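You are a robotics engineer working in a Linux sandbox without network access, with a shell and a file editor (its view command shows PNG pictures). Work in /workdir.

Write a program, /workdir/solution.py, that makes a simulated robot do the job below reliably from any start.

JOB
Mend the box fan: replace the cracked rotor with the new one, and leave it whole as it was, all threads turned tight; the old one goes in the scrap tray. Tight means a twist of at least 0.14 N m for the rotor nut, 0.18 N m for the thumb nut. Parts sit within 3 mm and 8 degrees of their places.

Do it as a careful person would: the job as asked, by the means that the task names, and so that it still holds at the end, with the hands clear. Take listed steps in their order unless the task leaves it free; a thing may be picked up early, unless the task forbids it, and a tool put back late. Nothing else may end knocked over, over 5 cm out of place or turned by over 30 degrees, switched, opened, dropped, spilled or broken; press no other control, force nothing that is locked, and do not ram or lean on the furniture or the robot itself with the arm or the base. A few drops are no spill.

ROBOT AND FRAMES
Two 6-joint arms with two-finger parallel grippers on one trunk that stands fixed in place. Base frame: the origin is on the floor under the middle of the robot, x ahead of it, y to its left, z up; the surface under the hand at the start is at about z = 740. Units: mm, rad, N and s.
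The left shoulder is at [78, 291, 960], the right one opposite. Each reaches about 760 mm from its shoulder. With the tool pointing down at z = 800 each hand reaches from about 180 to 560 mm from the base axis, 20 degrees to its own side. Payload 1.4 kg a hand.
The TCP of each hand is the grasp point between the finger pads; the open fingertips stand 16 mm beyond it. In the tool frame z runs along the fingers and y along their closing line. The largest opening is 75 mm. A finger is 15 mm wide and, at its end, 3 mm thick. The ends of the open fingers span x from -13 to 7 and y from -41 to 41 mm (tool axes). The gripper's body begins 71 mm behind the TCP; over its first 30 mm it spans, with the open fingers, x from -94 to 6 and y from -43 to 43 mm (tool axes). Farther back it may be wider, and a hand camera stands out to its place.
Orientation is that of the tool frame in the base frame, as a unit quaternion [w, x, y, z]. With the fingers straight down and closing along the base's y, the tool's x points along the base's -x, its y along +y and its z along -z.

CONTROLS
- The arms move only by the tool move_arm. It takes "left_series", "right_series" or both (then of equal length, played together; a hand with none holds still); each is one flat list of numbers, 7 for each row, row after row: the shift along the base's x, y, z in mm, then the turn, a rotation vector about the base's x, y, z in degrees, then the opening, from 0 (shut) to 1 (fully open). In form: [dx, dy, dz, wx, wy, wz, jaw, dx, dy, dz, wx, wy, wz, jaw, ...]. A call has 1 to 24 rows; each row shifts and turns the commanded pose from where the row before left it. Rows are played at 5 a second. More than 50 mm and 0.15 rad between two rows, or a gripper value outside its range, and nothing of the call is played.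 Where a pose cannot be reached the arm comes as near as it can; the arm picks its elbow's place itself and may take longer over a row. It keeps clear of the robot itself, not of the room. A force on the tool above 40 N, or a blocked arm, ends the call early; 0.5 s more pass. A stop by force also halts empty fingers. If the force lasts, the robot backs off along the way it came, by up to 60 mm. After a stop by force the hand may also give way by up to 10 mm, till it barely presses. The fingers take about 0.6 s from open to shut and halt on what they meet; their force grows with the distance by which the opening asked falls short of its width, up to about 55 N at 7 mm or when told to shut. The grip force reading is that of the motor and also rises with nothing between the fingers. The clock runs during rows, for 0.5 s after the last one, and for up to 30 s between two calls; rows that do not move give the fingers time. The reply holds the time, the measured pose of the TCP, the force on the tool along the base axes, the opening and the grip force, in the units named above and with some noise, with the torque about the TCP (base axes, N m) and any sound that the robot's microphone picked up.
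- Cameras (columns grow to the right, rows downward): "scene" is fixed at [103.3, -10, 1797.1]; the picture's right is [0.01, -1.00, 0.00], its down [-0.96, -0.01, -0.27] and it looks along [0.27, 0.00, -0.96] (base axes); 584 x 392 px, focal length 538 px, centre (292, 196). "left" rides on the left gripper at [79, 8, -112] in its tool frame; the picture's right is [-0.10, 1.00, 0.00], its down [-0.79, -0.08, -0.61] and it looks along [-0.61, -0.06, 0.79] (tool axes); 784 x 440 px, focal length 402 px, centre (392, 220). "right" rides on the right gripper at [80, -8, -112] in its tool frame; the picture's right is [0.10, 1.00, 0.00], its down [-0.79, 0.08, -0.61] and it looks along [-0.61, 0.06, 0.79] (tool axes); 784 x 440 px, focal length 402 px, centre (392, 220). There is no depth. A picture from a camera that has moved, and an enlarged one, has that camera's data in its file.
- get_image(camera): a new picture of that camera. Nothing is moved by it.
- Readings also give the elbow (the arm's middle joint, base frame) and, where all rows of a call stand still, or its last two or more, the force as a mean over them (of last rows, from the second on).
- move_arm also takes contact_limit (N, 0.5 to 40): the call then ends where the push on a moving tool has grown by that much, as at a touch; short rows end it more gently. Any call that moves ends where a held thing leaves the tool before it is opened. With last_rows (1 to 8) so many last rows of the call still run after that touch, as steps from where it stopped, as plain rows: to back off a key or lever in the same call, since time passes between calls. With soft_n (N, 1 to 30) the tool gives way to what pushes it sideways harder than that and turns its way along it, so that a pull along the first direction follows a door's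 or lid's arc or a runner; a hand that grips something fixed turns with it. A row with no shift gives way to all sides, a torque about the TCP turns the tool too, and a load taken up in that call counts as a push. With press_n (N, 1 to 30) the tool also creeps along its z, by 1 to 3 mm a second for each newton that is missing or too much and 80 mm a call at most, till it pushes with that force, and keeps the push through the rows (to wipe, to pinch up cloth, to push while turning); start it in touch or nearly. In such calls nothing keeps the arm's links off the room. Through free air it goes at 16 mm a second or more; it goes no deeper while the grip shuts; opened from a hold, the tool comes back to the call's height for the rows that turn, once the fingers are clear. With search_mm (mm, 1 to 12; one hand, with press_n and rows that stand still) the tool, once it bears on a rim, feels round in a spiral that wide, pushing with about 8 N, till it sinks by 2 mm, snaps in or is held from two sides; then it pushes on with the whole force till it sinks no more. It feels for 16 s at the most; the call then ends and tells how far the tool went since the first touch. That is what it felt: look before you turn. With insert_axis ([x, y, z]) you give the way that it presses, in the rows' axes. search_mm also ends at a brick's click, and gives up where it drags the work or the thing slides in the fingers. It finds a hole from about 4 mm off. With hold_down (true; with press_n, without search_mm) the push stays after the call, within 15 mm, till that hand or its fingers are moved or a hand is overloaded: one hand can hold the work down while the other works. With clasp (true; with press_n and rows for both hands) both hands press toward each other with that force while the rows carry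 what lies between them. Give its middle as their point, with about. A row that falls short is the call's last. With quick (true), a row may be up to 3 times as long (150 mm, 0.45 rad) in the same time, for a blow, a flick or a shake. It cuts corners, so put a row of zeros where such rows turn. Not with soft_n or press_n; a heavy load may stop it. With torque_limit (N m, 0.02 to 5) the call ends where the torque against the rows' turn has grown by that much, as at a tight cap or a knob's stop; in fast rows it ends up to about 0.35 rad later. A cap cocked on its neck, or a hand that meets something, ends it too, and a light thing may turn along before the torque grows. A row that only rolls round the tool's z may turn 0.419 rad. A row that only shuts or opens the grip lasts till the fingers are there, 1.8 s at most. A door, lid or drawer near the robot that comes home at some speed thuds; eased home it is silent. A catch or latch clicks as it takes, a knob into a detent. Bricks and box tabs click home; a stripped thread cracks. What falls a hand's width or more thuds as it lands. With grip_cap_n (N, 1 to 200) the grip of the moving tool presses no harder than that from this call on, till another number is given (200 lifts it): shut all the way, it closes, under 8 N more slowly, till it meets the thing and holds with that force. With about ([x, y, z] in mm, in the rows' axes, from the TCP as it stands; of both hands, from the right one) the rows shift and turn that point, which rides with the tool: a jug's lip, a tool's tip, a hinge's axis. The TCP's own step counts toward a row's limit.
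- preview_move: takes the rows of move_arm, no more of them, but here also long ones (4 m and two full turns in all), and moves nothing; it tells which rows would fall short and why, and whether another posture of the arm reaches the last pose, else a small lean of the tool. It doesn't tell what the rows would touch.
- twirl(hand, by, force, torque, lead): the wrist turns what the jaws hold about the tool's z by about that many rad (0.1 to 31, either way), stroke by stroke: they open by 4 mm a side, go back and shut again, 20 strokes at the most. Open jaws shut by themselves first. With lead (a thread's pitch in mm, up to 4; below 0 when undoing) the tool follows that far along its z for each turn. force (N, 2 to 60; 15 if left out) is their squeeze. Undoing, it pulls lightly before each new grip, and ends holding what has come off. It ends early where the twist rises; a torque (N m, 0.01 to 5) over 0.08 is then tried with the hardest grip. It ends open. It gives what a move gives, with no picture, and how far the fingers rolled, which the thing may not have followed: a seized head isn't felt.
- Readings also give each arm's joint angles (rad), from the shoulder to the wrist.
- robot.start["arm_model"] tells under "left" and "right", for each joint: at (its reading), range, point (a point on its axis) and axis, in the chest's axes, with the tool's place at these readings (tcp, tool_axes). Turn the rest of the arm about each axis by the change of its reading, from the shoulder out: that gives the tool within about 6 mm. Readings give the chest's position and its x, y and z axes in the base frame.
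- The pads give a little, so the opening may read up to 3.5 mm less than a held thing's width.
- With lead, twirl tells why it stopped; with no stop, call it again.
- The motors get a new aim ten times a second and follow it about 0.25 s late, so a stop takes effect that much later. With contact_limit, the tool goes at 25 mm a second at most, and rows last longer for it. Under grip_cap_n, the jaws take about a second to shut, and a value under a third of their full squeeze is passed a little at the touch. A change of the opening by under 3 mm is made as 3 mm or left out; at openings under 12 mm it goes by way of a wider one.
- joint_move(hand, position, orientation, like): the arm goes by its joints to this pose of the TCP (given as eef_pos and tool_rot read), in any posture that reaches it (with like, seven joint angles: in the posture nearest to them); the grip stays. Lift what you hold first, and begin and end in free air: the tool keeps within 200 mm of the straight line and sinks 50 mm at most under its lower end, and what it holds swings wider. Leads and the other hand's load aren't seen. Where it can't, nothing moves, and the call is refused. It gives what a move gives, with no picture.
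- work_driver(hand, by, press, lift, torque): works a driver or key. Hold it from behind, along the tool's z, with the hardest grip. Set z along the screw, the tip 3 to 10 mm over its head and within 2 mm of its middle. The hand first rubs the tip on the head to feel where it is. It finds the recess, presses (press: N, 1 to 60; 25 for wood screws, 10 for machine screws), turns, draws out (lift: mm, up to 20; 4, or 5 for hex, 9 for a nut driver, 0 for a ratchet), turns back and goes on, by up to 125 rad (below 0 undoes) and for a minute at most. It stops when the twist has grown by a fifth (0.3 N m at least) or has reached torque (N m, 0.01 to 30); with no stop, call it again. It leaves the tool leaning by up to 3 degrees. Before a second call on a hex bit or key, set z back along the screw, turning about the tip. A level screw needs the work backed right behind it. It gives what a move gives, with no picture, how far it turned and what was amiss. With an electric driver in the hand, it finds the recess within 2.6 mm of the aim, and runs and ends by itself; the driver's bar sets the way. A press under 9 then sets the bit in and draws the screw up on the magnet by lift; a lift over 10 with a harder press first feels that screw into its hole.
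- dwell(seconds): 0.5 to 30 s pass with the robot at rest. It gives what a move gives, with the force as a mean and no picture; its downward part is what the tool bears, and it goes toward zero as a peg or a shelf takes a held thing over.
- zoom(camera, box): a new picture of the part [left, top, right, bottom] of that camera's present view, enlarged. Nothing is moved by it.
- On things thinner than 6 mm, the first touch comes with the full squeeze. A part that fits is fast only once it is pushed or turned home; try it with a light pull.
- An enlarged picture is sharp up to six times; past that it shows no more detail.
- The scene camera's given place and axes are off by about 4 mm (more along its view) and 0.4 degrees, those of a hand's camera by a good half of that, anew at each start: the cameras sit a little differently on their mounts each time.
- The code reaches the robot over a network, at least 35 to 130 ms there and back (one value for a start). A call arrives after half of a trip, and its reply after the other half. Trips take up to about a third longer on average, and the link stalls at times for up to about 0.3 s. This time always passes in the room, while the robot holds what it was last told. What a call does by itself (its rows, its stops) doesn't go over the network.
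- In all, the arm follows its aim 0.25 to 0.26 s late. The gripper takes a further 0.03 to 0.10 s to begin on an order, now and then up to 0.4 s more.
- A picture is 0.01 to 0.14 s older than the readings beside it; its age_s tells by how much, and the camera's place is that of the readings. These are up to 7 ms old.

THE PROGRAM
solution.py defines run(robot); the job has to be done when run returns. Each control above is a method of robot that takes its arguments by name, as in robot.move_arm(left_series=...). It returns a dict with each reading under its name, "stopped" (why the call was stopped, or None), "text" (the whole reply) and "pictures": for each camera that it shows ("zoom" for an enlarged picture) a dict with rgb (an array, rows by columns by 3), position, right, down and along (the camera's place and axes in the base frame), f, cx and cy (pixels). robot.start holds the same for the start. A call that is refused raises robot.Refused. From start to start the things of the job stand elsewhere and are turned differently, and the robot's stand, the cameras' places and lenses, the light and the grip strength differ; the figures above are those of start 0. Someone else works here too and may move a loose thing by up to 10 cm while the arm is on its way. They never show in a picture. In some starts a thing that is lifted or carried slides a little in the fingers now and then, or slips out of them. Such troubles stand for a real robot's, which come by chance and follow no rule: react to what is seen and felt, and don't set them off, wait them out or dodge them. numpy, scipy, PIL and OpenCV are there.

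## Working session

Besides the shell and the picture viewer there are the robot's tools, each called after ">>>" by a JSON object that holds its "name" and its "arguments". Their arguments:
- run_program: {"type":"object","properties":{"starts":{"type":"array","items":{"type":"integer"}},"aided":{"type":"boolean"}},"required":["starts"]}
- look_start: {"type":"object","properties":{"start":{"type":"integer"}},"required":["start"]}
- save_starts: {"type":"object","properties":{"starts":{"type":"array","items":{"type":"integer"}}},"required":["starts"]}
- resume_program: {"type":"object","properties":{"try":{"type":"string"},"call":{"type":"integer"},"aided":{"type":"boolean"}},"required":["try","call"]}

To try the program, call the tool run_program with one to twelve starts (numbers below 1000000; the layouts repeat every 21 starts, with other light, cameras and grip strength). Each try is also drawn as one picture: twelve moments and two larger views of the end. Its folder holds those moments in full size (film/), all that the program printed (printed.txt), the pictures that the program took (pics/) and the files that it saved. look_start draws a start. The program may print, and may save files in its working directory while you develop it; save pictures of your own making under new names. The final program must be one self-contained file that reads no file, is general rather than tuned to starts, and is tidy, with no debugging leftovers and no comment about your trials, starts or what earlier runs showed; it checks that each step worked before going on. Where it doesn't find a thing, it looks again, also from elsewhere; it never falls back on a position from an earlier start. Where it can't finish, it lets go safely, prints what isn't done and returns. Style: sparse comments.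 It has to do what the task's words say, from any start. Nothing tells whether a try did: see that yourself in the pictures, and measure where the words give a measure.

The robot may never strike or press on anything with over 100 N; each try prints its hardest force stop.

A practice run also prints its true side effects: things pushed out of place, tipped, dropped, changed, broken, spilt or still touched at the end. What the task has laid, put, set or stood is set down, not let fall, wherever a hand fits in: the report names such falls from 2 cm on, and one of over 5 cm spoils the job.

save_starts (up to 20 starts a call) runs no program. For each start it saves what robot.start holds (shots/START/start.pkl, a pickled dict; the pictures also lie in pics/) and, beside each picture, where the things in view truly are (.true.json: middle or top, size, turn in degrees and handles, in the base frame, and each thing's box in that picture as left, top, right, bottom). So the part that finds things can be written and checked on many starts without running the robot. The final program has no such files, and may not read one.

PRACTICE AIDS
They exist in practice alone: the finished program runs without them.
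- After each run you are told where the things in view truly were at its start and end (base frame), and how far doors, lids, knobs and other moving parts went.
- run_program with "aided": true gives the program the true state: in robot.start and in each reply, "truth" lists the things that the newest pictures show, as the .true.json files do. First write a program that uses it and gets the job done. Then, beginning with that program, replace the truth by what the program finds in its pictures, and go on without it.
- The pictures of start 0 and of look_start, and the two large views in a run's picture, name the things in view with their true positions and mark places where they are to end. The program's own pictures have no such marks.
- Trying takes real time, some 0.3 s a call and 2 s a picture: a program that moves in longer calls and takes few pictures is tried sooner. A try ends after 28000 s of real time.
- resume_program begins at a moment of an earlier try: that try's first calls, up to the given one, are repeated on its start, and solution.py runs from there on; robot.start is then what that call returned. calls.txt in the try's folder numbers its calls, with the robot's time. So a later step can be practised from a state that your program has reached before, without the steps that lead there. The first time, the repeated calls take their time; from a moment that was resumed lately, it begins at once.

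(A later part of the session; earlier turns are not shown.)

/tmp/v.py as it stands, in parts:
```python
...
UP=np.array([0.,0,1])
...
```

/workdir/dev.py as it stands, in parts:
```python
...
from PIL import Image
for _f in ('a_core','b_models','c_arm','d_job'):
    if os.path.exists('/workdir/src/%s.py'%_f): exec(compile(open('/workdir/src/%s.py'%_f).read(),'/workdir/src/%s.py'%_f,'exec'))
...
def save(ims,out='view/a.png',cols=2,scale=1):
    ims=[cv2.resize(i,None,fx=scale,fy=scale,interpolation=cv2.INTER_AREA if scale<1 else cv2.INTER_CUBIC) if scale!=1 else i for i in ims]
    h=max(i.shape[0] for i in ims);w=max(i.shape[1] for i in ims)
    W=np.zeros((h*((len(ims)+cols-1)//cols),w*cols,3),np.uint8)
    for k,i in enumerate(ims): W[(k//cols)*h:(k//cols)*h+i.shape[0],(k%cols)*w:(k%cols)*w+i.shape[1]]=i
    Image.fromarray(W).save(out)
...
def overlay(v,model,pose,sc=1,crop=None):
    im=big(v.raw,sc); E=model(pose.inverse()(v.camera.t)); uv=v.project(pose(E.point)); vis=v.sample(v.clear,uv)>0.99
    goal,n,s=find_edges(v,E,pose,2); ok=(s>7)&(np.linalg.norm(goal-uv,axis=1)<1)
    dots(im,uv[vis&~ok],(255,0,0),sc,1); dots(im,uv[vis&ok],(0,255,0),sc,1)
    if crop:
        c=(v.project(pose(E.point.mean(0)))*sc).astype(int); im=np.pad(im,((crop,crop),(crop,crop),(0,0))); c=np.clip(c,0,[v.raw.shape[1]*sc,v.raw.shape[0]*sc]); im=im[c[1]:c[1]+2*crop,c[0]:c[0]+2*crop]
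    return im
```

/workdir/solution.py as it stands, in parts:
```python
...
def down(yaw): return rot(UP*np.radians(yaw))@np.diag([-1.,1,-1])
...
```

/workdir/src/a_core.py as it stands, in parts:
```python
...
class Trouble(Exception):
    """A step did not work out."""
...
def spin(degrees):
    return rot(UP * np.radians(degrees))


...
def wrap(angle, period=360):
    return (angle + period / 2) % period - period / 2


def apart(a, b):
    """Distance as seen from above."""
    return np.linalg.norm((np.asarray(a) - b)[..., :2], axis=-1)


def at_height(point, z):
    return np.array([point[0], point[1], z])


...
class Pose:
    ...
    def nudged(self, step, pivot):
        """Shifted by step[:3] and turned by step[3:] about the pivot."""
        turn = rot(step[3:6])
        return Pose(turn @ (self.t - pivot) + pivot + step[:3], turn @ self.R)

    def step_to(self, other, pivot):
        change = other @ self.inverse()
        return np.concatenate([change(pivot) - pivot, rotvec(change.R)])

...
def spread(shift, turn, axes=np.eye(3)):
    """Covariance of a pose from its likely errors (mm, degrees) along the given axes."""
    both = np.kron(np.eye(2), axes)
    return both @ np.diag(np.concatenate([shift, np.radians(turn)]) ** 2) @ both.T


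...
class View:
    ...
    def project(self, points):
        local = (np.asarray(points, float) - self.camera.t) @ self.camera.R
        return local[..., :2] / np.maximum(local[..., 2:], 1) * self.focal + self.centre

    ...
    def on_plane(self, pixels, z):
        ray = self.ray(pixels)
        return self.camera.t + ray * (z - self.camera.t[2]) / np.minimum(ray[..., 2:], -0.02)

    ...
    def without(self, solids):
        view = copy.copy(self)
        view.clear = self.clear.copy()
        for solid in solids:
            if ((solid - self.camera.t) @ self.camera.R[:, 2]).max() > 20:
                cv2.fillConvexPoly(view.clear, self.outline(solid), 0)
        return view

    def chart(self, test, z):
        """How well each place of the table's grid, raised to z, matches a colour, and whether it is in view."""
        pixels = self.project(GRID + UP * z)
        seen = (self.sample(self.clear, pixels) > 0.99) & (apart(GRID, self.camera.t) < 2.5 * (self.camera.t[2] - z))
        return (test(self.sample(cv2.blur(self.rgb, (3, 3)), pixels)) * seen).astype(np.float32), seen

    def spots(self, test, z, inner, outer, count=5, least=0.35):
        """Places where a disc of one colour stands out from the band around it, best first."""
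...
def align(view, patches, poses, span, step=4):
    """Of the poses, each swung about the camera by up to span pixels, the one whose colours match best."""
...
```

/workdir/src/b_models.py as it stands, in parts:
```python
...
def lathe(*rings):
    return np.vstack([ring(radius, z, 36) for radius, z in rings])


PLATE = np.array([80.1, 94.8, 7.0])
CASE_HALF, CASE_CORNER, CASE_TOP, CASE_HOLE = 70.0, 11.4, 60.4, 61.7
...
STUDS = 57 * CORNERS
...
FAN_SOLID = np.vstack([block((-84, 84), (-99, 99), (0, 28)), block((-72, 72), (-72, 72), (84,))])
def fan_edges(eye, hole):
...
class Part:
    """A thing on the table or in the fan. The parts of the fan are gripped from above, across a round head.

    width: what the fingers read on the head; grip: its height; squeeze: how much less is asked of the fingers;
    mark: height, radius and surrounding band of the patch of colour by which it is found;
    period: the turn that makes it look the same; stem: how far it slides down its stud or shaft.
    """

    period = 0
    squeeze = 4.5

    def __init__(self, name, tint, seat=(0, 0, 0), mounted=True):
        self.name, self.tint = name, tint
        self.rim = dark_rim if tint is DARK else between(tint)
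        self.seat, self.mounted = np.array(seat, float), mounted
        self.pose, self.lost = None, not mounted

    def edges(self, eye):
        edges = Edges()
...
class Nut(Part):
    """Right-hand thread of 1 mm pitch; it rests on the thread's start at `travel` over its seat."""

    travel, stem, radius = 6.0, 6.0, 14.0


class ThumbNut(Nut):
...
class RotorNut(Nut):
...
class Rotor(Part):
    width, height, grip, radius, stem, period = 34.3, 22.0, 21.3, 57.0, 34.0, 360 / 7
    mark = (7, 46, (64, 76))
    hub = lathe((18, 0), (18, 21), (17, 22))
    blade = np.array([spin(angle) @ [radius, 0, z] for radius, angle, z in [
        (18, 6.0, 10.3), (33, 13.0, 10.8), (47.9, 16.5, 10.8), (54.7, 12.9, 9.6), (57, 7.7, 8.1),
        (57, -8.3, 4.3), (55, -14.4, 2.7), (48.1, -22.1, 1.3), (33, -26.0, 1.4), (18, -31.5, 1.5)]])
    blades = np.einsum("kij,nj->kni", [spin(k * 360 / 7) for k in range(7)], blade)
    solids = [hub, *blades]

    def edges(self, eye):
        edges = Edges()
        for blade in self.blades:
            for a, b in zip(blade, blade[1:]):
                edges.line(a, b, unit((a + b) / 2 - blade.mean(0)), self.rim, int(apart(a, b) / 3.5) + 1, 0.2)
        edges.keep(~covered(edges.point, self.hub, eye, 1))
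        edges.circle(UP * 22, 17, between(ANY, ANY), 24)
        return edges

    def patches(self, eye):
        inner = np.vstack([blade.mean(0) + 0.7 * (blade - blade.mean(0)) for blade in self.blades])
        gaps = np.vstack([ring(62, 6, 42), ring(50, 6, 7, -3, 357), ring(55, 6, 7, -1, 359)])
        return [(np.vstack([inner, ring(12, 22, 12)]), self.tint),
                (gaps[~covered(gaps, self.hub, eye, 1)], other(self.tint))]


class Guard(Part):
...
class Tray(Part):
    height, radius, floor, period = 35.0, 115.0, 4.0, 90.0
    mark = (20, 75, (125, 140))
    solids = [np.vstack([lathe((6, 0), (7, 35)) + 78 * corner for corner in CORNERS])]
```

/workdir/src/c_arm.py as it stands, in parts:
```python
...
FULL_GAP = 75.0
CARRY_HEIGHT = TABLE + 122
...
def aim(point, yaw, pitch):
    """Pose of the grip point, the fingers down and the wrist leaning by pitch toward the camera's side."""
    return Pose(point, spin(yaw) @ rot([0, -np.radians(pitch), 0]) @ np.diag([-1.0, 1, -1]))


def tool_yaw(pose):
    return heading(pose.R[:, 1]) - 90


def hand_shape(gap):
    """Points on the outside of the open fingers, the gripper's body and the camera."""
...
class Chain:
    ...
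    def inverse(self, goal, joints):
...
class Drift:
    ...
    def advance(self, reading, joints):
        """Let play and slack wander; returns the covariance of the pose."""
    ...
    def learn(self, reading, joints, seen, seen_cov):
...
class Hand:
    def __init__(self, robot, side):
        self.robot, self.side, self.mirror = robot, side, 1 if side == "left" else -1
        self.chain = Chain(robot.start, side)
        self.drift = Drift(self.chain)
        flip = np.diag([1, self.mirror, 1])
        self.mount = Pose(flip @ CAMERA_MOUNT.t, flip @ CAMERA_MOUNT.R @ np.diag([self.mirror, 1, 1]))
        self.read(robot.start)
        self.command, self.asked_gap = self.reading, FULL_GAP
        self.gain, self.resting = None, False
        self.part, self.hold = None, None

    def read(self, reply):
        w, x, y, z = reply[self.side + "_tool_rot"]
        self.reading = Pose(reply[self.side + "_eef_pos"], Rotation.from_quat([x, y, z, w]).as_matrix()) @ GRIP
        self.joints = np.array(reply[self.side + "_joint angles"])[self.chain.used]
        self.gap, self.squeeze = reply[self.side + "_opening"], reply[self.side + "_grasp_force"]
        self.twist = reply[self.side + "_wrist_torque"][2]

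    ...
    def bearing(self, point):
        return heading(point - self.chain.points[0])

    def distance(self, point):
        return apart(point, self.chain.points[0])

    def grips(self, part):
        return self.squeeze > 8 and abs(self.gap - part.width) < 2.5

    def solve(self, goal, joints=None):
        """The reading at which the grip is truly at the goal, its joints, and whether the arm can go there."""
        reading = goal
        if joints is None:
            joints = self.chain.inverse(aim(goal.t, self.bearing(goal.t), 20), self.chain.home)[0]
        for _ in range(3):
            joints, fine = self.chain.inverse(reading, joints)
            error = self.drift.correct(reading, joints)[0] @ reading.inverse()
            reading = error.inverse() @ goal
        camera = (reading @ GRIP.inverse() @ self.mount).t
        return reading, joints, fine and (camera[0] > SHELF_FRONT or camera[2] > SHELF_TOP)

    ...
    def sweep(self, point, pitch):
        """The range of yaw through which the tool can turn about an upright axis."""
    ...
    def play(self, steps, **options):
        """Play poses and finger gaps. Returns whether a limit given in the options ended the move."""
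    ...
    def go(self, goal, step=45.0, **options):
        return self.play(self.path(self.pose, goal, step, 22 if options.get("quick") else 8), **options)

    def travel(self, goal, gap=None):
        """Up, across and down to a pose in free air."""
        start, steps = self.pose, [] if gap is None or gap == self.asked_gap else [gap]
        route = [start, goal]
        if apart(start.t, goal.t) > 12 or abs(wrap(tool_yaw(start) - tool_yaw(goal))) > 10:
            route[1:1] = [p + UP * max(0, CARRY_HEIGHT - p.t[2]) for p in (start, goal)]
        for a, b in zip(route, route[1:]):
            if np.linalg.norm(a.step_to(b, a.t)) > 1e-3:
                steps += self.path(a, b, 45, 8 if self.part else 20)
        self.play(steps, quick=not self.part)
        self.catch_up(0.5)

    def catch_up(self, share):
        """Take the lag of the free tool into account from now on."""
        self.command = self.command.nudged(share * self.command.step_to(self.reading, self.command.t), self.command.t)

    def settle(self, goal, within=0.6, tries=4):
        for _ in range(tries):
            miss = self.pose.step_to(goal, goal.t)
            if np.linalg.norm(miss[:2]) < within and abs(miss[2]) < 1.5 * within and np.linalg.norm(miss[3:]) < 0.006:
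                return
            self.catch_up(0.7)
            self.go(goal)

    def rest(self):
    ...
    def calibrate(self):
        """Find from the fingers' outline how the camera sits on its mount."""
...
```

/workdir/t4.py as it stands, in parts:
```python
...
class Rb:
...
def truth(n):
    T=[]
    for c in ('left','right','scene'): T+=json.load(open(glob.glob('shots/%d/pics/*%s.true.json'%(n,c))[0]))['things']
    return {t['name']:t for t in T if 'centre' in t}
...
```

```bash
cd /workdir; cat > src/d_scene.py <<'EOF'


# ---------------------------------------------------------------- what stands where

LOOKOUTS = [(340, 120, 200, -15, -8), (330, 330, 200, 0, -8), (400, 400, 190, 10, 5), (400, 250, 220, -35, 0)]


def standing(point, yaw=0.0):
    return Pose(point, spin(yaw))


class Scene:
    """The fan, its parts and the bare table, as far as the hand cameras have seen them."""

    def __init__(self, hands):
        self.hands = hands
        self.thumb_nuts = [ThumbNut("thumb nut", DARK, stud + 63 * UP) for stud in STUDS]
        self.guard = Guard("guard", GREEN, 60 * UP)
        self.rotor_nut = RotorNut("rotor nut", ORANGE, 44.6 * UP)
        self.old_rotor = Rotor("cracked rotor", BROWN, 22.6 * UP)
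        self.new_rotor = Rotor("new rotor", PALE, 22.6 * UP, mounted=False)
        self.tray = Tray("scrap tray", RED, mounted=False)
        self.parts = [*self.thumb_nuts, self.guard, self.rotor_nut, self.old_rotor, self.new_rotor, self.tray]
        self.fan = None
        self.bare = np.zeros(GRID.shape[:2], bool)

    def seat(self, part):
        return self.fan(part.seat + UP * part.rise)

    def held(self):
        return [hand.part for hand in self.hands if hand.part]

    def lying(self):
        return [part for part in self.parts if not (part.mounted or part.lost or part in self.held())]

    def alone(self, hand):
        for other_hand in self.hands:
            if other_hand is not hand:
                other_hand.rest()

    def lookouts(self, hands=None):
        """Visit high poses from which the whole table shows."""
        for hand in hands or self.hands:
            self.alone(hand)
            for x, y, z, yaw, pitch in LOOKOUTS:
                hand.travel(aim([x, y * hand.mirror, TABLE + z], yaw * hand.mirror, pitch))
                yield hand

    # ------------------------------------------------------------ the fan

    def fan_model(self, eye):
        return fan_edges(eye, hole=self.guard in self.lying())

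    def spot_fan(self, hand):
        view = hand.look()
        for place in view.spots(GREEN, TABLE + CASE_TOP, 85, (110, 140), 3, 0.2):
            yaws = range(-90, 90, 10) if self.fan is None else self.fan.yaw + np.arange(-40, 41, 10)
            rough = align(view, fan_patches, [standing(at_height(place, TABLE), yaw) for yaw in yaws], 48)
            fit = Fit(view, self.fan_model, rough, spread([15] * 3, [5, 5, 8]), rough.t, reaches=(12, 8, 5, 3, 2, 2))
            if fit.share > 0.65 and fit.good > 100:
                level = fit.pose.nudged(np.concatenate([np.zeros(3), np.cross(fit.pose.R[:, 2], UP)]), hand.pose.t)
                self.fan = standing(at_height(level.t, TABLE), level.yaw)
                for each in self.hands:
                    each.drift.pivot = self.fan.t
                for part in self.parts:
                    if part.mounted:
                        part.pose = standing(self.seat(part), self.fan.yaw)
                return True
        return False

    def find_fan(self):
        if not any(map(self.spot_fan, itertools.chain(self.hands, self.lookouts()))):
            raise Trouble("the fan is nowhere to be seen")

    def look(self, hand):
        """Take a picture; where the fan shows in it, correct the hand's pose by it."""
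        view = hand.look()
        cov = hand.drift.advance(hand.reading, hand.joints)
        view.camera, pose = hand.camera, hand.pose
        hidden = [nut.pose(solid) for nut in self.thumb_nuts if nut.mounted for solid in nut.solids]
        rest = view.without(hidden + hand.load())
        fit = Fit(rest, self.fan_model, self.fan, cov, pose.t)
        if fit.share < 0.65 and fit.visible > 50:
            rough = align(rest, fan_patches, [self.fan], 80)
            fit = Fit(rest, self.fan_model, self.fan, cov, pose.t, rough, reaches=(12, 8, 5, 3, 2, 2))
        view.shows_fan = fit.share > 0.62 and fit.good > 45
        if view.shows_fan:
            hand.drift.learn(hand.reading, hand.joints, self.fan @ fit.pose.inverse() @ pose, fit.cov)
            view.camera = hand.camera
        return view

    def sight(self, hand):
        view = self.look(hand)
        if not view.shows_fan:
            raise Trouble("the fan is not where it was")
        return view

    def gauge(self, view, nut):
        """How far a nut stands over its seat, or None if it can't be made out."""
        expected = standing(self.seat(nut))
        fit = Fit(view, nut.edges, expected, spread([0.3, 0.3, 3], [0.3, 0.3, 0.1]), expected.t, reaches=(12, 6, 3, 2, 2))
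        if view.shows_fan and fit.share > 0.5 and fit.good > 15:
            return nut.rise + fit.pose.t[2] - expected.t[2]
        return None

    # ------------------------------------------------------------ loose things

    def match(self, view, part, poses, span):
        """Fit a part that stands about at one of the poses; None if it doesn't."""
        rough = align(view, part.patches, poses, span, 2 if part.radius < 20 else 4)
        expected = standing(view.on_plane(view.project(rough.t), poses[0].t[2]), rough.yaw)
        cov = spread([6, 6, 2.5], [0.7, 0.7, 6 if part.period else 0.1])
        fit = Fit(view, part.edges, expected, cov, expected.t)
        return fit if fit.share > part.enough and fit.good > 20 else None

    def locate(self, view, part):
        """Update the pose of a loose thing from a view; returns whether it shows there."""
        fit = None if part.lost else self.match(view, part, [part.pose], 24)
        if not fit:
            height, inner, outer = part.mark
            known = [each for each in self.lying() if each is not part and each.tint is part.tint]
            yaws = (0 if part.pose is None else part.pose.yaw) + np.linspace(-0.5, 0.5, 9)[:8] * part.period
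            for place in view.spots(part.tint, TABLE + height, inner, outer):
                if apart(place, self.fan.t) > 85 and all(apart(place, each.pose.t) > 20 for each in known):
                    fit = fit or self.match(view, part, [standing(at_height(place, TABLE), y) for y in set(yaws)], 40)
        if fit:
            part.pose, part.lost = fit.pose, False
        return bool(fit)

    def search(self, part):
        part.lost = True
        hands = self.hands if part.pose is None else sorted(self.hands, key=lambda hand: hand.distance(part.pose.t))
        for hand in self.lookouts(hands):
            if self.locate(self.look(hand).without(hand.load()), part):
                return
        raise Trouble(f"the {part.name} is nowhere to be seen")

    def survey(self):
        for hand in self.lookouts():
            view = self.look(hand)
            self.bare |= view.chart(BLUE, TABLE)[0] > 0.5
            for part in (self.new_rotor, self.tray):
                if part.lost:
                    self.locate(view, part)

    def inspect(self, view, hand):
        """Measure how the held part sits between the fingers; returns whether it could be made out."""
        part, grip = hand.part, hand.pose
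        expected = grip @ hand.hold
        cov = spread([1.5, 0.4, 1.5], [0.5, 2, 3 if part.period else 0.1], spin(tool_yaw(grip)))
        fit = Fit(view, part.edges, expected, cov, grip.t)
        if fit.share < part.enough and part.period:
            poses = [expected @ standing([0, 0, 0], yaw) for yaw in np.arange(-0.5, 0.5, 1 / 16) * part.period]
            expected = max(poses, key=lambda pose: Fit(view, part.edges, pose, cov, grip.t, reaches=(8, 3)).good)
            fit = Fit(view, part.edges, expected, cov, grip.t)
        if fit.share > part.enough:
            hand.hold = grip.inverse() @ fit.pose
        part.pose = grip @ hand.hold
        return fit.share > part.enough

    # ------------------------------------------------------------ room

    def room(self, but):
        """For each place of the grid, the distance to whatever isn't bare table."""
        local = np.abs(self.fan.inverse()(GRID))
        bare = cv2.morphologyEx(self.bare.astype(np.uint8), cv2.MORPH_CLOSE, np.ones((3, 3))) > 0
        bare &= (local[..., 0] > PLATE[0]) | (local[..., 1] > PLATE[1])
        for part in self.lying():
            if part is self.tray:
                bare &= np.abs(part.pose.inverse()(GRID)[..., :2]).max(-1) > part.half
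            elif part is not but:
                bare &= apart(GRID, part.pose.t) > part.radius
        return CELL * cv2.distanceTransform(np.pad(bare, 1).astype(np.uint8), cv2.DIST_L2, 5)[1:-1, 1:-1]

    def clear_for(self, grip, gap, part):
        """Whether a hand that grips the part in this pose keeps off the other things."""
        points = grip(hand_shape(gap))
        x, y, z = np.abs(self.fan.inverse()(points)).T
        hits = ((x < PLATE[0] + 4) & (y < PLATE[1] + 4) & (z < 32)) | ((np.maximum(x, y) < CASE_HALF + 10) & (z < 97))
        for each in self.lying():
            local = each.pose.inverse()(points)
            if each is self.tray:
                near = np.abs(np.abs(local[:, :2]).max(1) - each.half + 2) < 12
            else:
                near = (apart(local, 0) < each.radius + 3) & (each is not part)
            hits |= near & (local[:, 2] < each.height + 8)
        return not hits.any()

    def taken(self, view, spot, part, hand):
        """Whether something unforeseen shows where a part is to be set down."""
        known = [each.pose(solid * 1.1) for each in self.lying() for solid in each.solids]
        rest = view.without(known + [self.fan(FAN_SOLID), *hand.load(), part.pose(lathe((part.radius, 0), (part.radius, 4)))])
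        match, seen = rest.chart(BLUE, TABLE)
        covered_cells = cv2.morphologyEx((seen & (match < 0.3)).astype(np.uint8), cv2.MORPH_OPEN, np.ones((5, 5))) > 0
        return (covered_cells & (apart(GRID, spot) < part.radius + 15)).any()
EOF
cat > src/e_job.py <<'EOF'


# ---------------------------------------------------------------- turning nuts

PITCHES = (15, 20, 25, 30)
TOUCH = 10.0


class Turner:
    """A hand that turns one nut stroke by stroke; sense 1 undoes it, -1 does it up."""

    def __init__(self, scene, nut, sense):
        self.scene, self.nut = scene, nut
        point = scene.seat(nut) + UP * nut.grip
        options = [(hand, pitch, hand.sweep(point, pitch)) for hand in scene.hands for pitch in PITCHES]
        self.hand, self.pitch, ends = max(
            options, key=lambda o: o[2][1] - o[2][0] - 4 * o[1] - 0.1 * o[0].distance(point))
        self.start, self.end = ends[::sense]
        self.span = abs(self.end - self.start) / 360
        if self.span < 0.1:
            raise Trouble(f"a {nut.name} is out of reach")
        self.open = nut.width + 11

    def at(self, yaw, lift=0.0):
        return aim(self.scene.seat(self.nut) + UP * (self.nut.grip + lift), yaw, self.pitch)

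    def arc(self, start, end, step, feed=0.0):
        shares = np.linspace(0, 1, int(abs(end - start) / step) + 2)[1:]
        return [self.at(start + s * (end - start), s * feed) for s in shares]

    def arrive(self):
        hand, scene = self.hand, self.scene
        scene.alone(hand)
        high = CARRY_HEIGHT - self.at(0).t[2]
        hand.travel(self.at((self.start + self.end) / 2, high), self.open)
        scene.sight(hand)
        for yaw in (self.end, self.start):
            hand.travel(self.at(yaw, high))
            scene.look(hand)
        hand.go(self.at(self.start, 20))
        scene.look(hand)
        hand.settle(self.at(self.start, 20), 1.0)
        if hand.go(self.at(self.start), 5, contact_limit=TOUCH):
            raise Trouble(f"the fingers did not get round a {self.nut.name}")
        hand.settle(self.at(self.start), 1.0)

    def gauge(self):
        """Correct the counted height of the nut by the one that is seen."""
        seen = self.scene.gauge(self.scene.look(self.hand), self.nut)
        if seen is not None and abs(seen - self.nut.rise) > 0.8:
            self.shift(seen - self.nut.rise)
        return seen

    def shift(self, change):
        self.nut.rise = float(np.clip(self.nut.rise + change, 0, self.nut.travel))
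        self.nut.pose = standing(self.scene.seat(self.nut))

    def stroke(self, step=22, turns=None, squeeze=None, **options):
        """Shut, turn, open and go back. Returns whether the twist stopped the turn."""
        hand, nut = self.hand, self.nut
        end = self.end if turns is None else self.start + (self.end - self.start) * min(1, turns / self.span)
        feed = np.clip(nut.rise + (end - self.start) / 360, 0, nut.travel) - nut.rise
        turn = self.arc(self.start, end, step, feed)
        steps = [nut.width - (squeeze or nut.squeeze), *turn, turn[-1]]
        if not options:
            self.shift(feed)
            hand.play([*steps, self.open, *self.arc(end, self.start, 22)], quick=True)
            stopped = False
        else:
            stopped = hand.play(steps, quick=True, **options)
            end = self.start + wrap(tool_yaw(hand.pose) - (self.start + end) / 2) + (end - self.start) / 2
            self.shift((end - self.start) / 360)
            hand.play([hand.pose, self.open, *self.arc(end, self.start, 22)], quick=True)
        hand.catch_up(0.3)
        return stopped


# ---------------------------------------------------------------- the job

class Job:
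    def __init__(self, robot):
        self.hands = [Hand(robot, "left"), Hand(robot, "right")]
        self.scene = Scene(self.hands)

    def steps(self):
        scene = self.scene
        steps = [("look over the table", self.prepare, None)]
        for part in (*scene.thumb_nuts, scene.guard, scene.rotor_nut):
            steps.append((f"take off a {part.name}", self.take_off, part))
        steps.append(("lay the cracked rotor in the scrap tray", self.scrap, scene.old_rotor))
        for part in (scene.new_rotor, scene.rotor_nut, scene.guard, *(scene.thumb_nuts[k] for k in (0, 2, 1, 3))):
            steps.append((f"fit a {part.name}", self.put_on, part))
        return steps

    def prepare(self, _):
        for hand in self.hands:
            hand.calibrate()
        self.scene.find_fan()
        for hand in self.hands:
            self.scene.look(hand)
        self.scene.survey()

    def holder(self, part):
        return next((hand for hand in self.hands if hand.part is part), None)

    # ------------------------------------------------------------ planning

    def stances(self, point):
        """Hands and pitches that reach a point, the easiest first."""
        options = [(hand, pitch) for hand in self.hands for pitch in PITCHES
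                   if self.reaches(hand, aim(point, hand.bearing(point), pitch))]
        return sorted(options, key=lambda o: o[0].distance(point) + 8 * o[1])

    def reaches(self, hand, goal):
        return hand.reaches(goal, Pose(at_height(goal.t, CARRY_HEIGHT), goal.R))

    def yaw_for(self, hand, pitch, point, part, yaws=None):
        """A yaw at which a hand can come down on a point of the table, or None."""
        if yaws is None:
            yaws = hand.bearing(point) + np.array([0, 20, -20, 40, -40, 60, -60, 80, -80, 100, -100])
        for yaw in yaws:
            goal = aim(point, yaw, pitch)
            if (abs(wrap(yaw - hand.bearing(point))) <= 100 and self.reaches(hand, goal)
                    and (part.mounted or self.scene.clear_for(goal, part.width + 24, part))):
                return yaw
        return None

    def grip_yaw(self, hand, pitch, part):
        yaws = None
        if part is self.scene.guard:
            slant = wrap(hand.bearing(self.scene.fan.t) - self.scene.fan.yaw - 45, 90)
            usual = part.pose.yaw + hand.bearing(self.scene.fan.t) - self.scene.fan.yaw - slant
            yaws = [usual + quarter + off for off in (0, 20, -20) for quarter in (0, 90, -90, 180)]
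        return self.yaw_for(hand, pitch, part.pose(UP * part.grip), part, yaws)

    def free_spot(self, part, stances):
        """A bare place for a part that all the stances can reach, with the yaw for the first; or None."""
        room, fan = self.scene.room(part), self.scene.fan.t
        cost = (apart(GRID, self.scene.seat(part)) - 3 * np.minimum(room - part.radius, 45)
                + 3 * np.maximum(GRID[..., 0] - fan[0] - 40, 0) + 3 * np.maximum(300 - GRID[..., 0], 0))
        for hand, _ in stances:
            cost += 2 * np.maximum(np.abs(hand.distance(GRID) - 350) - 80, 0)
        cost[room < part.radius + part.margin] = np.inf
        for _ in range(12):
            if np.isfinite(cost.min()):
                spot = GRID[np.unravel_index(cost.argmin(), cost.shape)] + UP * TABLE
                yaws = [self.yaw_for(hand, pitch, spot + UP * part.grip, copy_loose(part)) for hand, pitch in stances]
                if None not in yaws:
                    return spot, yaws[0]
                cost[apart(GRID, spot) < 30] = np.inf
        return None

    # ------------------------------------------------------------ picking and placing

    def pick(self, part, hand, pitch, yaw):
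        scene = self.scene

        def over(height):
            return aim(part.pose(UP * part.grip) + UP * height, yaw, pitch)

        def refresh():
            if part.mounted:
                return scene.sight(hand)
            before = part.pose.t
            if not scene.locate(scene.look(hand), part):
                part.lost = True
            if part.lost or apart(before, part.pose.t) > 25:
                raise Trouble(f"the {part.name} is not where it was")

        scene.alone(hand)
        gap = part.width + (11 if part.mounted else 24)
        if apart(hand.pose.t, part.pose.t) > 4 or hand.pose.t[2] > over(10).t[2]:
            hand.travel(over(max(50, CARRY_HEIGHT - over(0).t[2]) if part.mounted else 50), gap)
            refresh()
            hand.go(over(22))
            refresh()
            hand.settle(over(22), 1.0)
            if hand.go(over(0), 5, contact_limit=TOUCH):
                raise Trouble(f"the fingers did not get round the {part.name}")
        else:
            hand.go(over(0), quick=True)
        refresh()
        hand.settle(over(0))
        hand.play([part.width - part.squeeze, hand.asked_gap * 0 + part.width - part.squeeze])
        if not hand.grips(part):
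            raise Trouble(f"the fingers missed the {part.name}")
        grip = hand.pose
        across = grip.R[:, 1]
        hand.part, hand.pitch = part, pitch
        hand.hold = grip.inverse() @ (part.pose + across * (across @ (grip.t - part.pose(UP * part.grip))))
        if part.mounted:
            self.draw_off(hand)
        else:
            hand.go(grip + UP * 25)
            self.check_hold(hand, scene.look(hand))

    def draw_off(self, hand):
        part, grip = hand.part, hand.pose
        if hand.go(grip + UP * (part.stem + 6), 5, contact_limit=1.5 * TOUCH):
            hand.go(grip)
            hand.let_go()
            raise Trouble(f"the {part.name} is still fast")
        part.mounted = False
        self.check_hold(hand, self.scene.sight(hand))

    def check_hold(self, hand, view):
        if not hand.grips(hand.part):
            raise Trouble(f"the {hand.part.name} slipped out of the fingers")
        self.scene.inspect(view, hand)

    def carrying(self, hand, point, yaw):
        """The pose of the grip that holds its part upright on a point."""
        grip = hand.hold.inverse()
        return standing(point, yaw - tool_yaw(grip)) @ grip

    def set_down(self, hand, spot, yaw):
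        part = hand.part
        hand.go(self.carrying(hand, spot + UP * 12, yaw))
        self.check_hold(hand, self.scene.look(hand))
        hand.catch_up(1)
        touched = hand.go(self.carrying(hand, spot - UP * 10, yaw), 3, contact_limit=TOUCH)
        pose = hand.pose @ hand.hold
        if touched and pose.t[2] > spot[2] + 9:
            raise Trouble(f"something is in the way of the {part.name}")
        part.pose = standing(pose.t, pose.yaw)
        hand.let_go()

    def park(self, hand, others=()):
        scene, part = self.scene, hand.part
        place = self.free_spot(part, [(hand, hand.pitch), *others])
        if not place:
            raise Trouble(f"there is no room for the {part.name}")
        spot, yaw = place
        hand.travel(self.carrying(hand, at_height(spot, TABLE + 55), yaw))
        view = scene.look(hand)
        self.check_hold(hand, view)
        if scene.taken(view, spot, part, hand):
            scene.bare &= apart(GRID, spot) > part.radius + 10
            raise Trouble(f"the place for the {part.name} is taken")
        self.set_down(hand, spot, yaw)

    def insert(self, hand):
        scene, part = self.scene, hand.part
        part.rise = part.travel
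        seat = scene.seat(part)
        yaw = hand.bearing(seat)

        def over(height, offset=0.0):
            facing = yaw
            if part is scene.guard:
                facing -= wrap(yaw - tool_yaw(hand.hold.inverse()) - scene.fan.yaw, 90)
            return self.carrying(hand, seat + UP * height + spin(yaw)[:, 0] * offset, facing)

        hand.travel(Pose(at_height(over(0).t, CARRY_HEIGHT), over(0).R))
        self.check_hold(hand, scene.sight(hand))
        for offset in (0, 0, 1.5, -1.5, 3, -3):
            hand.go(over(part.stem + 4, offset))
            for _ in range(4):
                self.check_hold(hand, scene.sight(hand))
                if hand.settle(over(part.stem + 4, offset), 0.5):
                    break
            hand.go(over(-2, offset), 4, contact_limit=TOUCH)
            self.check_hold(hand, scene.sight(hand))
            if part.pose.t[2] < seat[2] + 2.5:
                part.mounted, part.pose = True, standing(seat, part.pose.yaw)
                hand.let_go()
                return
        raise Trouble(f"the {part.name} does not go on")

    # ------------------------------------------------------------ steps

    def loosen(self, nut):
        turner = Turner(self.scene, nut, 1)
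        turner.arrive()
        for count in range(int(3 * nut.travel / turner.span)):
            if nut.rise < nut.travel:
                turner.stroke(squeeze=None if nut.rise else 7)
                if count % 3 == 2:
                    turner.gauge()
            else:
                turner.stroke(turns=0.4)
                turner.gauge()
                if nut.rise == nut.travel:
                    return turner.hand, turner.pitch
        raise Trouble(f"a {nut.name} does not come loose")

    def tighten(self, nut):
        turner = Turner(self.scene, nut, -1)
        turner.arrive()
        limit, squeeze = nut.twist + 0.14, None
        for count in range(int(3 * nut.travel / turner.span)):
            if nut.rise > turner.span + 0.6:
                turner.stroke()
                if count % 3 == 1:
                    turner.gauge()
            elif turner.stroke(10, None, squeeze, torque_limit=limit):
                turner.gauge()
                if nut.rise < 1 and turner.stroke(4, 0.1, squeeze, torque_limit=limit):
                    return
            elif turner.gauge() is not None and nut.rise == 0 and count > nut.travel / turner.span + 1:
                squeeze = 8
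        raise Trouble(f"a {nut.name} does not get tight")

    def take_out(self, part, wanted):
        """Have a hand hold a part of the fan, in a stance that suits what comes next."""
        if part.mounted:
            stances = self.stances(part.pose(UP * part.grip))
            if part.travel:
                stances.insert(0, self.loosen(part))
        else:
            if part.lost:
                self.scene.search(part)
            stances = self.stances(part.pose(UP * part.grip))
        options = [(hand, pitch, self.grip_yaw(hand, pitch, part)) for hand, pitch in stances]
        options = [option for option in options if option[2] is not None]
        if not options:
            raise Trouble(f"the {part.name} is out of reach")
        self.pick(part, *next((option for option in options if wanted(*option[:2])), options[0]))

    def take_off(self, part):
        if not self.holder(part):
            self.take_out(part, lambda hand, pitch: self.free_spot(part, [(hand, pitch)]))
        self.park(self.holder(part))

    def bring(self, part, point):
        """Have the part in a hand that reaches a point, passing it over the table if need be."""
        stances = self.stances(point + UP * part.grip)
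        for _ in range(2):
            if not self.holder(part):
                self.take_out(part, lambda *stance: stance in stances)
            hand = self.holder(part)
            if (hand, hand.pitch) in stances:
                return hand
            self.park(hand, stances[:1])
        raise Trouble(f"the {part.name} can't be brought to its place")

    def scrap(self, rotor):
        scene, tray = self.scene, self.scene.tray
        if tray.lost:
            scene.search(tray)
        hand = self.bring(rotor, tray.pose.t)
        spot = tray.pose(UP * tray.floor)
        yaw = hand.bearing(spot)
        for height in (95, 45):
            hand.travel(self.carrying(hand, spot + UP * height, yaw))
            view = scene.look(hand)
            self.check_hold(hand, view)
            tray.lost = not scene.locate(view.without(hand.load()), tray)
            if tray.lost or apart(spot, tray.pose.t) > 25:
                raise Trouble("the scrap tray is not where it was")
            spot = tray.pose(UP * tray.floor)
        self.set_down(hand, spot, yaw)

    def put_on(self, part):
        if not part.mounted:
            self.insert(self.bring(part, self.scene.fan(part.seat)))
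        if part.travel:
            self.tighten(part)

    def recover(self):
        """After trouble: note what has left the fingers, and get the hands into free air."""
        for hand in self.hands:
            hand.play([hand.asked_gap])
            if hand.part and (hand.part.mounted or not hand.grips(hand.part)):
                hand.part.lost = not hand.part.mounted
                hand.part = None
            if not hand.part and hand.asked_gap < FULL_GAP:
                hand.play([hand.pose, min(FULL_GAP, hand.gap + 10)])
            hand.rise()

    def attempt(self, action, part):
        for _ in range(6):
            try:
                action(part)
                return True
            except Trouble as trouble:
                print("Trouble:", trouble)
                self.recover()
        return False


def copy_loose(part):
    part = copy.copy(part)
    part.mounted = False
    return part


def run(robot):
    job = Job(robot)
    steps = job.steps()
    while steps and job.attempt(*steps[0][1:]):
        steps.pop(0)
    for hand in job.hands:
        hand.rise()
        hand.rest()
    print("Not done: " + "; ".join(step[0] for step in steps) if steps else "The fan is mended.")
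EOF
python - <<'EOF'
s=open('/workdir/src/c_arm.py').read()
s=s.replace("""        self.part, self.hold = None, None
""","""        self.part, self.hold, self.pitch = None, None, None
""")
s=s.replace("""    def solve(self, goal, joints=None):""","""    def load(self):
        \"\"\"The solids of the held part.\"\"\"
        return [(self.pose @ self.hold)(solid) for solid in self.part.solids] if self.part else []

    def solve(self, goal, joints=None):""")
s=s.replace("""        for _ in range(tries):
            miss = self.pose.step_to(goal, goal.t)
            if np.linalg.norm(miss[:2]) < within and abs(miss[2]) < 1.5 * within and np.linalg.norm(miss[3:]) < 0.006:
                return
            self.catch_up(0.7)
            self.go(goal)
""","""        \"\"\"Work off the lag; returns whether there was none to begin with.\"\"\"
        for count in range(tries):
            miss = self.pose.step_to(goal, goal.t)
            if np.linalg.norm(miss[:2]) < within and abs(miss[2]) < 2 * within and np.linalg.norm(miss[3:]) < within / 70:
                return count == 0
            self.catch_up(0.7)
            self.go(goal)
        return False

    def rise(self):
        if self.pose.t[2] < CARRY_HEIGHT - 5:
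            self.go(Pose(at_height(self.pose.t, CARRY_HEIGHT), self.pose.R))

    def let_go(self):
        gap, self.part = self.part.width + (11 if self.part.mounted else 18), None
        self.play([gap, gap])
""")
s=s.replace("""        start, steps = self.pose, [] if gap is None or gap == self.asked_gap else [gap]
        route = [start, goal]
        if apart(start.t, goal.t) > 12 or abs(wrap(tool_yaw(start) - tool_yaw(goal))) > 10:
            route[1:1] = [p + UP * max(0, CARRY_HEIGHT - p.t[2]) for p in (start, goal)]
""","""        route = [goal]
        if apart(self.pose.t, goal.t) > 12 or abs(wrap(tool_yaw(self.pose) - tool_yaw(goal))) > 10:
            self.rise()
            route.insert(0, goal + UP * max(0, CARRY_HEIGHT - goal.t[2]))
        route.insert(0, self.pose)
        steps = [] if gap is None or gap == self.asked_gap else [gap]
""")
open('/workdir/src/c_arm.py','w').write(s)
s=open('/workdir/src/b_models.py').read()
s=s.replace("""    period = 0
    squeeze = 4.5
""","""    period, travel, squeeze, margin, enough = 0, 0.0, 4.5, 15.0, 0.55
""").replace("self.pose, self.lost = None, not mounted","self.pose, self.lost, self.rise = None, not mounted, 0.0")
s=s.replace("travel, stem, radius = 6.0, 6.0, 14.0","travel, stem, radius, margin = 6.0, 6.0, 14.0, 28.0")
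s=s.replace("height, radius, floor, period = 35.0, 115.0, 4.0, 90.0","height, half, radius, floor, period = 35.0, 85.0, 115.0, 4.0, 90.0")
s=s.replace("    mark = (7, 46, (64, 76))","    mark, enough = (7, 46, (64, 76)), 0.45")
open('/workdir/src/b_models.py','w').write(s)
s=open('/workdir/dev.py').read()
s=s.replace("'c_arm','d_job'","'c_arm','d_scene','e_job'")
open('/workdir/dev.py','w').write(s)
EOF
cat > t5.py <<'EOF'
from t4 import *
ims=[]
for n in range(int(sys.argv[1]),int(sys.argv[2])):
    r=Rb(n); T=truth(n); J=Job(r); S=J.scene
    for h in J.hands: h.calibrate()
    assert any(map(S.spot_fan,J.hands))
    c=np.array(T['box fan case']['centre'])
    for h,p in zip(J.hands,(S.new_rotor,S.tray)):
        t=time.time(); v=S.look(h); v.raw=r.start['pictures'][h.side]['rgb']; t1=time.time(); ok=S.locate(v,p)
        f=S.match(v,p,[p.pose],24) if ok else None
        print(n,h.side,v.shows_fan,p.name,ok,'%.1f %.1f'%(t1-t,time.time()-t1),(S.fan.inverse()(p.pose.t)-(np.array(T[p.name]['centre'])-c)*[1,1,0],round(p.pose.yaw-S.fan.yaw,1),f and (f.good,f.visible)) if ok else (np.array(T[p.name]['centre'])-c))
        ims.append(overlay(v,p.edges,p.pose) if ok else v.raw)
save(ims[:12],cols=3,scale=0.66)
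EOF
python t5.py 0 21
```

```text
0 left True new rotor True 0.1 0.2 (array([-0.  , -0.04,  1.58]), np.float64(1.0), (213, 250))
0 right True scrap tray True 0.2 0.2 (array([-0.04, -0.41,  2.02]), np.float64(-0.0), (116, 143))
1 left True new rotor True 0.0 0.3 (array([-0.55, -0.64,  2.82]), np.float64(-24.0), (210, 247))
1 right True scrap tray True 0.1 0.2 (array([ 1.45, -0.28, -0.28]), np.float64(0.6), (64, 101))
2 left True new rotor True 0.1 0.3 (array([ 0.21, -0.08,  1.61]), np.float64(18.1), (204, 236))
2 right True scrap tray True 0.1 0.2 (array([17.57,  0.26,  0.83]), np.float64(0.3), None)
3 left True new rotor True 0.1 0.2 (array([-1.25, -0.63,  1.95]), np.float64(14.8), (149, 166))
3 right True scrap tray True 0.1 0.2 (array([ 1.07, -0.11,  1.43]), np.float64(0.2), (97, 129))
4 left True new rotor True 0.1 0.2 (array([-0.76,  0.03,  0.91]), np.float64(-17.4), (191, 242))
4 right True scrap tray False 0.1 0.1 [  60. -300.  -24.]
5 left True new rotor True 0.1 0.2 (array([-0.96,  0.47,  1.72]), np.float64(6.4), (180, 224))
5 right True scrap tray False 0.1 0.1 [  60. -300.  -24.]
6 left True new rotor True 0.1 0.2 (array([-0.05,  0.29,  2.13]), np.float64(24.7), (223, 254))
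6 right True scrap tray True 0.1 0.2 (array([ 0.56, -1.23,  0.1 ]), np.float64(-0.1), (80, 111))
7 left True new rotor True 0.1 0.2 (array([-0.09,  0.25,  1.74]), np.float64(25.0), (176, 188))
7 right True scrap tray True 0.1 0.2 (array([20.23, -0.19,  0.17]), np.float64(0.1), (56, 75))
8 left True new rotor True 0.1 0.2 (array([-0.56,  0.15,  1.9 ]), np.float64(-6.9), (189, 216))
8 right True scrap tray False 0.1 0.1 [  60. -300.  -24.]
9 left True new rotor True 0.1 0.2 (array([-0.56,  0.67,  1.68]), np.float64(-0.7), (166, 191))
9 right True scrap tray True 0.1 0.2 (array([-3.28,  0.48,  1.4 ]), np.float64(0.2), (112, 127))
10 left True new rotor True 0.1 0.2 (array([-0.35, -0.13,  1.29]), np.float64(5.1), (202, 235))
10 right True scrap tray True 0.1 0.2 (array([ 0.  , -0.05,  1.2 ]), np.float64(-0.1), (110, 140))
11 left True new rotor False 0.1 0.2 [152. 277. -30.]
11 right True scrap tray True 0.1 0.2 (array([ 2.21, -0.09, -2.63]), np.float64(0.3), (98, 118))
12 left True new rotor True 0.1 0.2 (array([ 0.09, -0.62,  1.42]), np.float64(5.0), (228, 247))
12 right True scrap tray True 0.1 0.2 (array([0.1 , 0.29, 0.73]), np.float64(-0.2), (108, 130))
13 left True new rotor True 0.1 0.2 (array([-0.82,  0.1 ,  1.46]), np.float64(-21.4), (216, 244))
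13 right True scrap tray True 0.1 0.2 (array([18.29, -0.64,  3.68]), np.float64(-0.4), (90, 144))
14 left True new rotor True 0.1 0.2 (array([-0.39, -0.23,  1.  ]), np.float64(-23.9), (118, 121))
14 right True scrap tray True 0.1 0.2 (array([-0.18, -0.16,  1.22]), np.float64(-0.1), (108, 131))
15 left True new rotor True 0.1 0.2 (array([-0.88,  1.01,  1.33]), np.float64(8.5), (116, 162))
15 right True scrap tray False 0.0 0.1 [  60. -300.  -24.]
16 left True new rotor True 0.0 0.2 (array([-0.84,  0.73,  1.61]), np.float64(-4.1), (215, 245))
16 right True scrap tray True 0.1 0.1 (array([ 0.65, -0.86, -1.88]), np.float64(0.2), (86, 116))
17 left True new rotor True 0.1 0.2 (array([-0.31,  0.43,  0.63]), np.float64(-30.7), (140, 184))
17 right True scrap tray True 0.0 0.1 (array([ 3.72, -2.08, -2.67]), np.float64(1.1), (76, 123))
18 left True new rotor True 0.1 0.2 (array([-0.7 , -0.21,  1.29]), np.float64(4.6), (219, 253))
18 right True scrap tray False 0.1 0.1 [  60. -300.  -24.]
19 left True new rotor True 0.0 0.2 (array([-0.46, -0.32,  1.6 ]), np.float64(8.9), (223, 255))
19 right True scrap tray True 0.1 0.2 (array([ 0.48, -1.08, -0.02]), np.float64(0.4), None)
20 left True new rotor True 0.1 0.2 (array([-0.15, -0.77,  1.15]), np.float64(4.0), (118, 164))
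20 right True scrap tray True 0.1 0.2 (array([ 1.15,  0.4 , -0.19]), np.float64(0.0), (96, 117))
```

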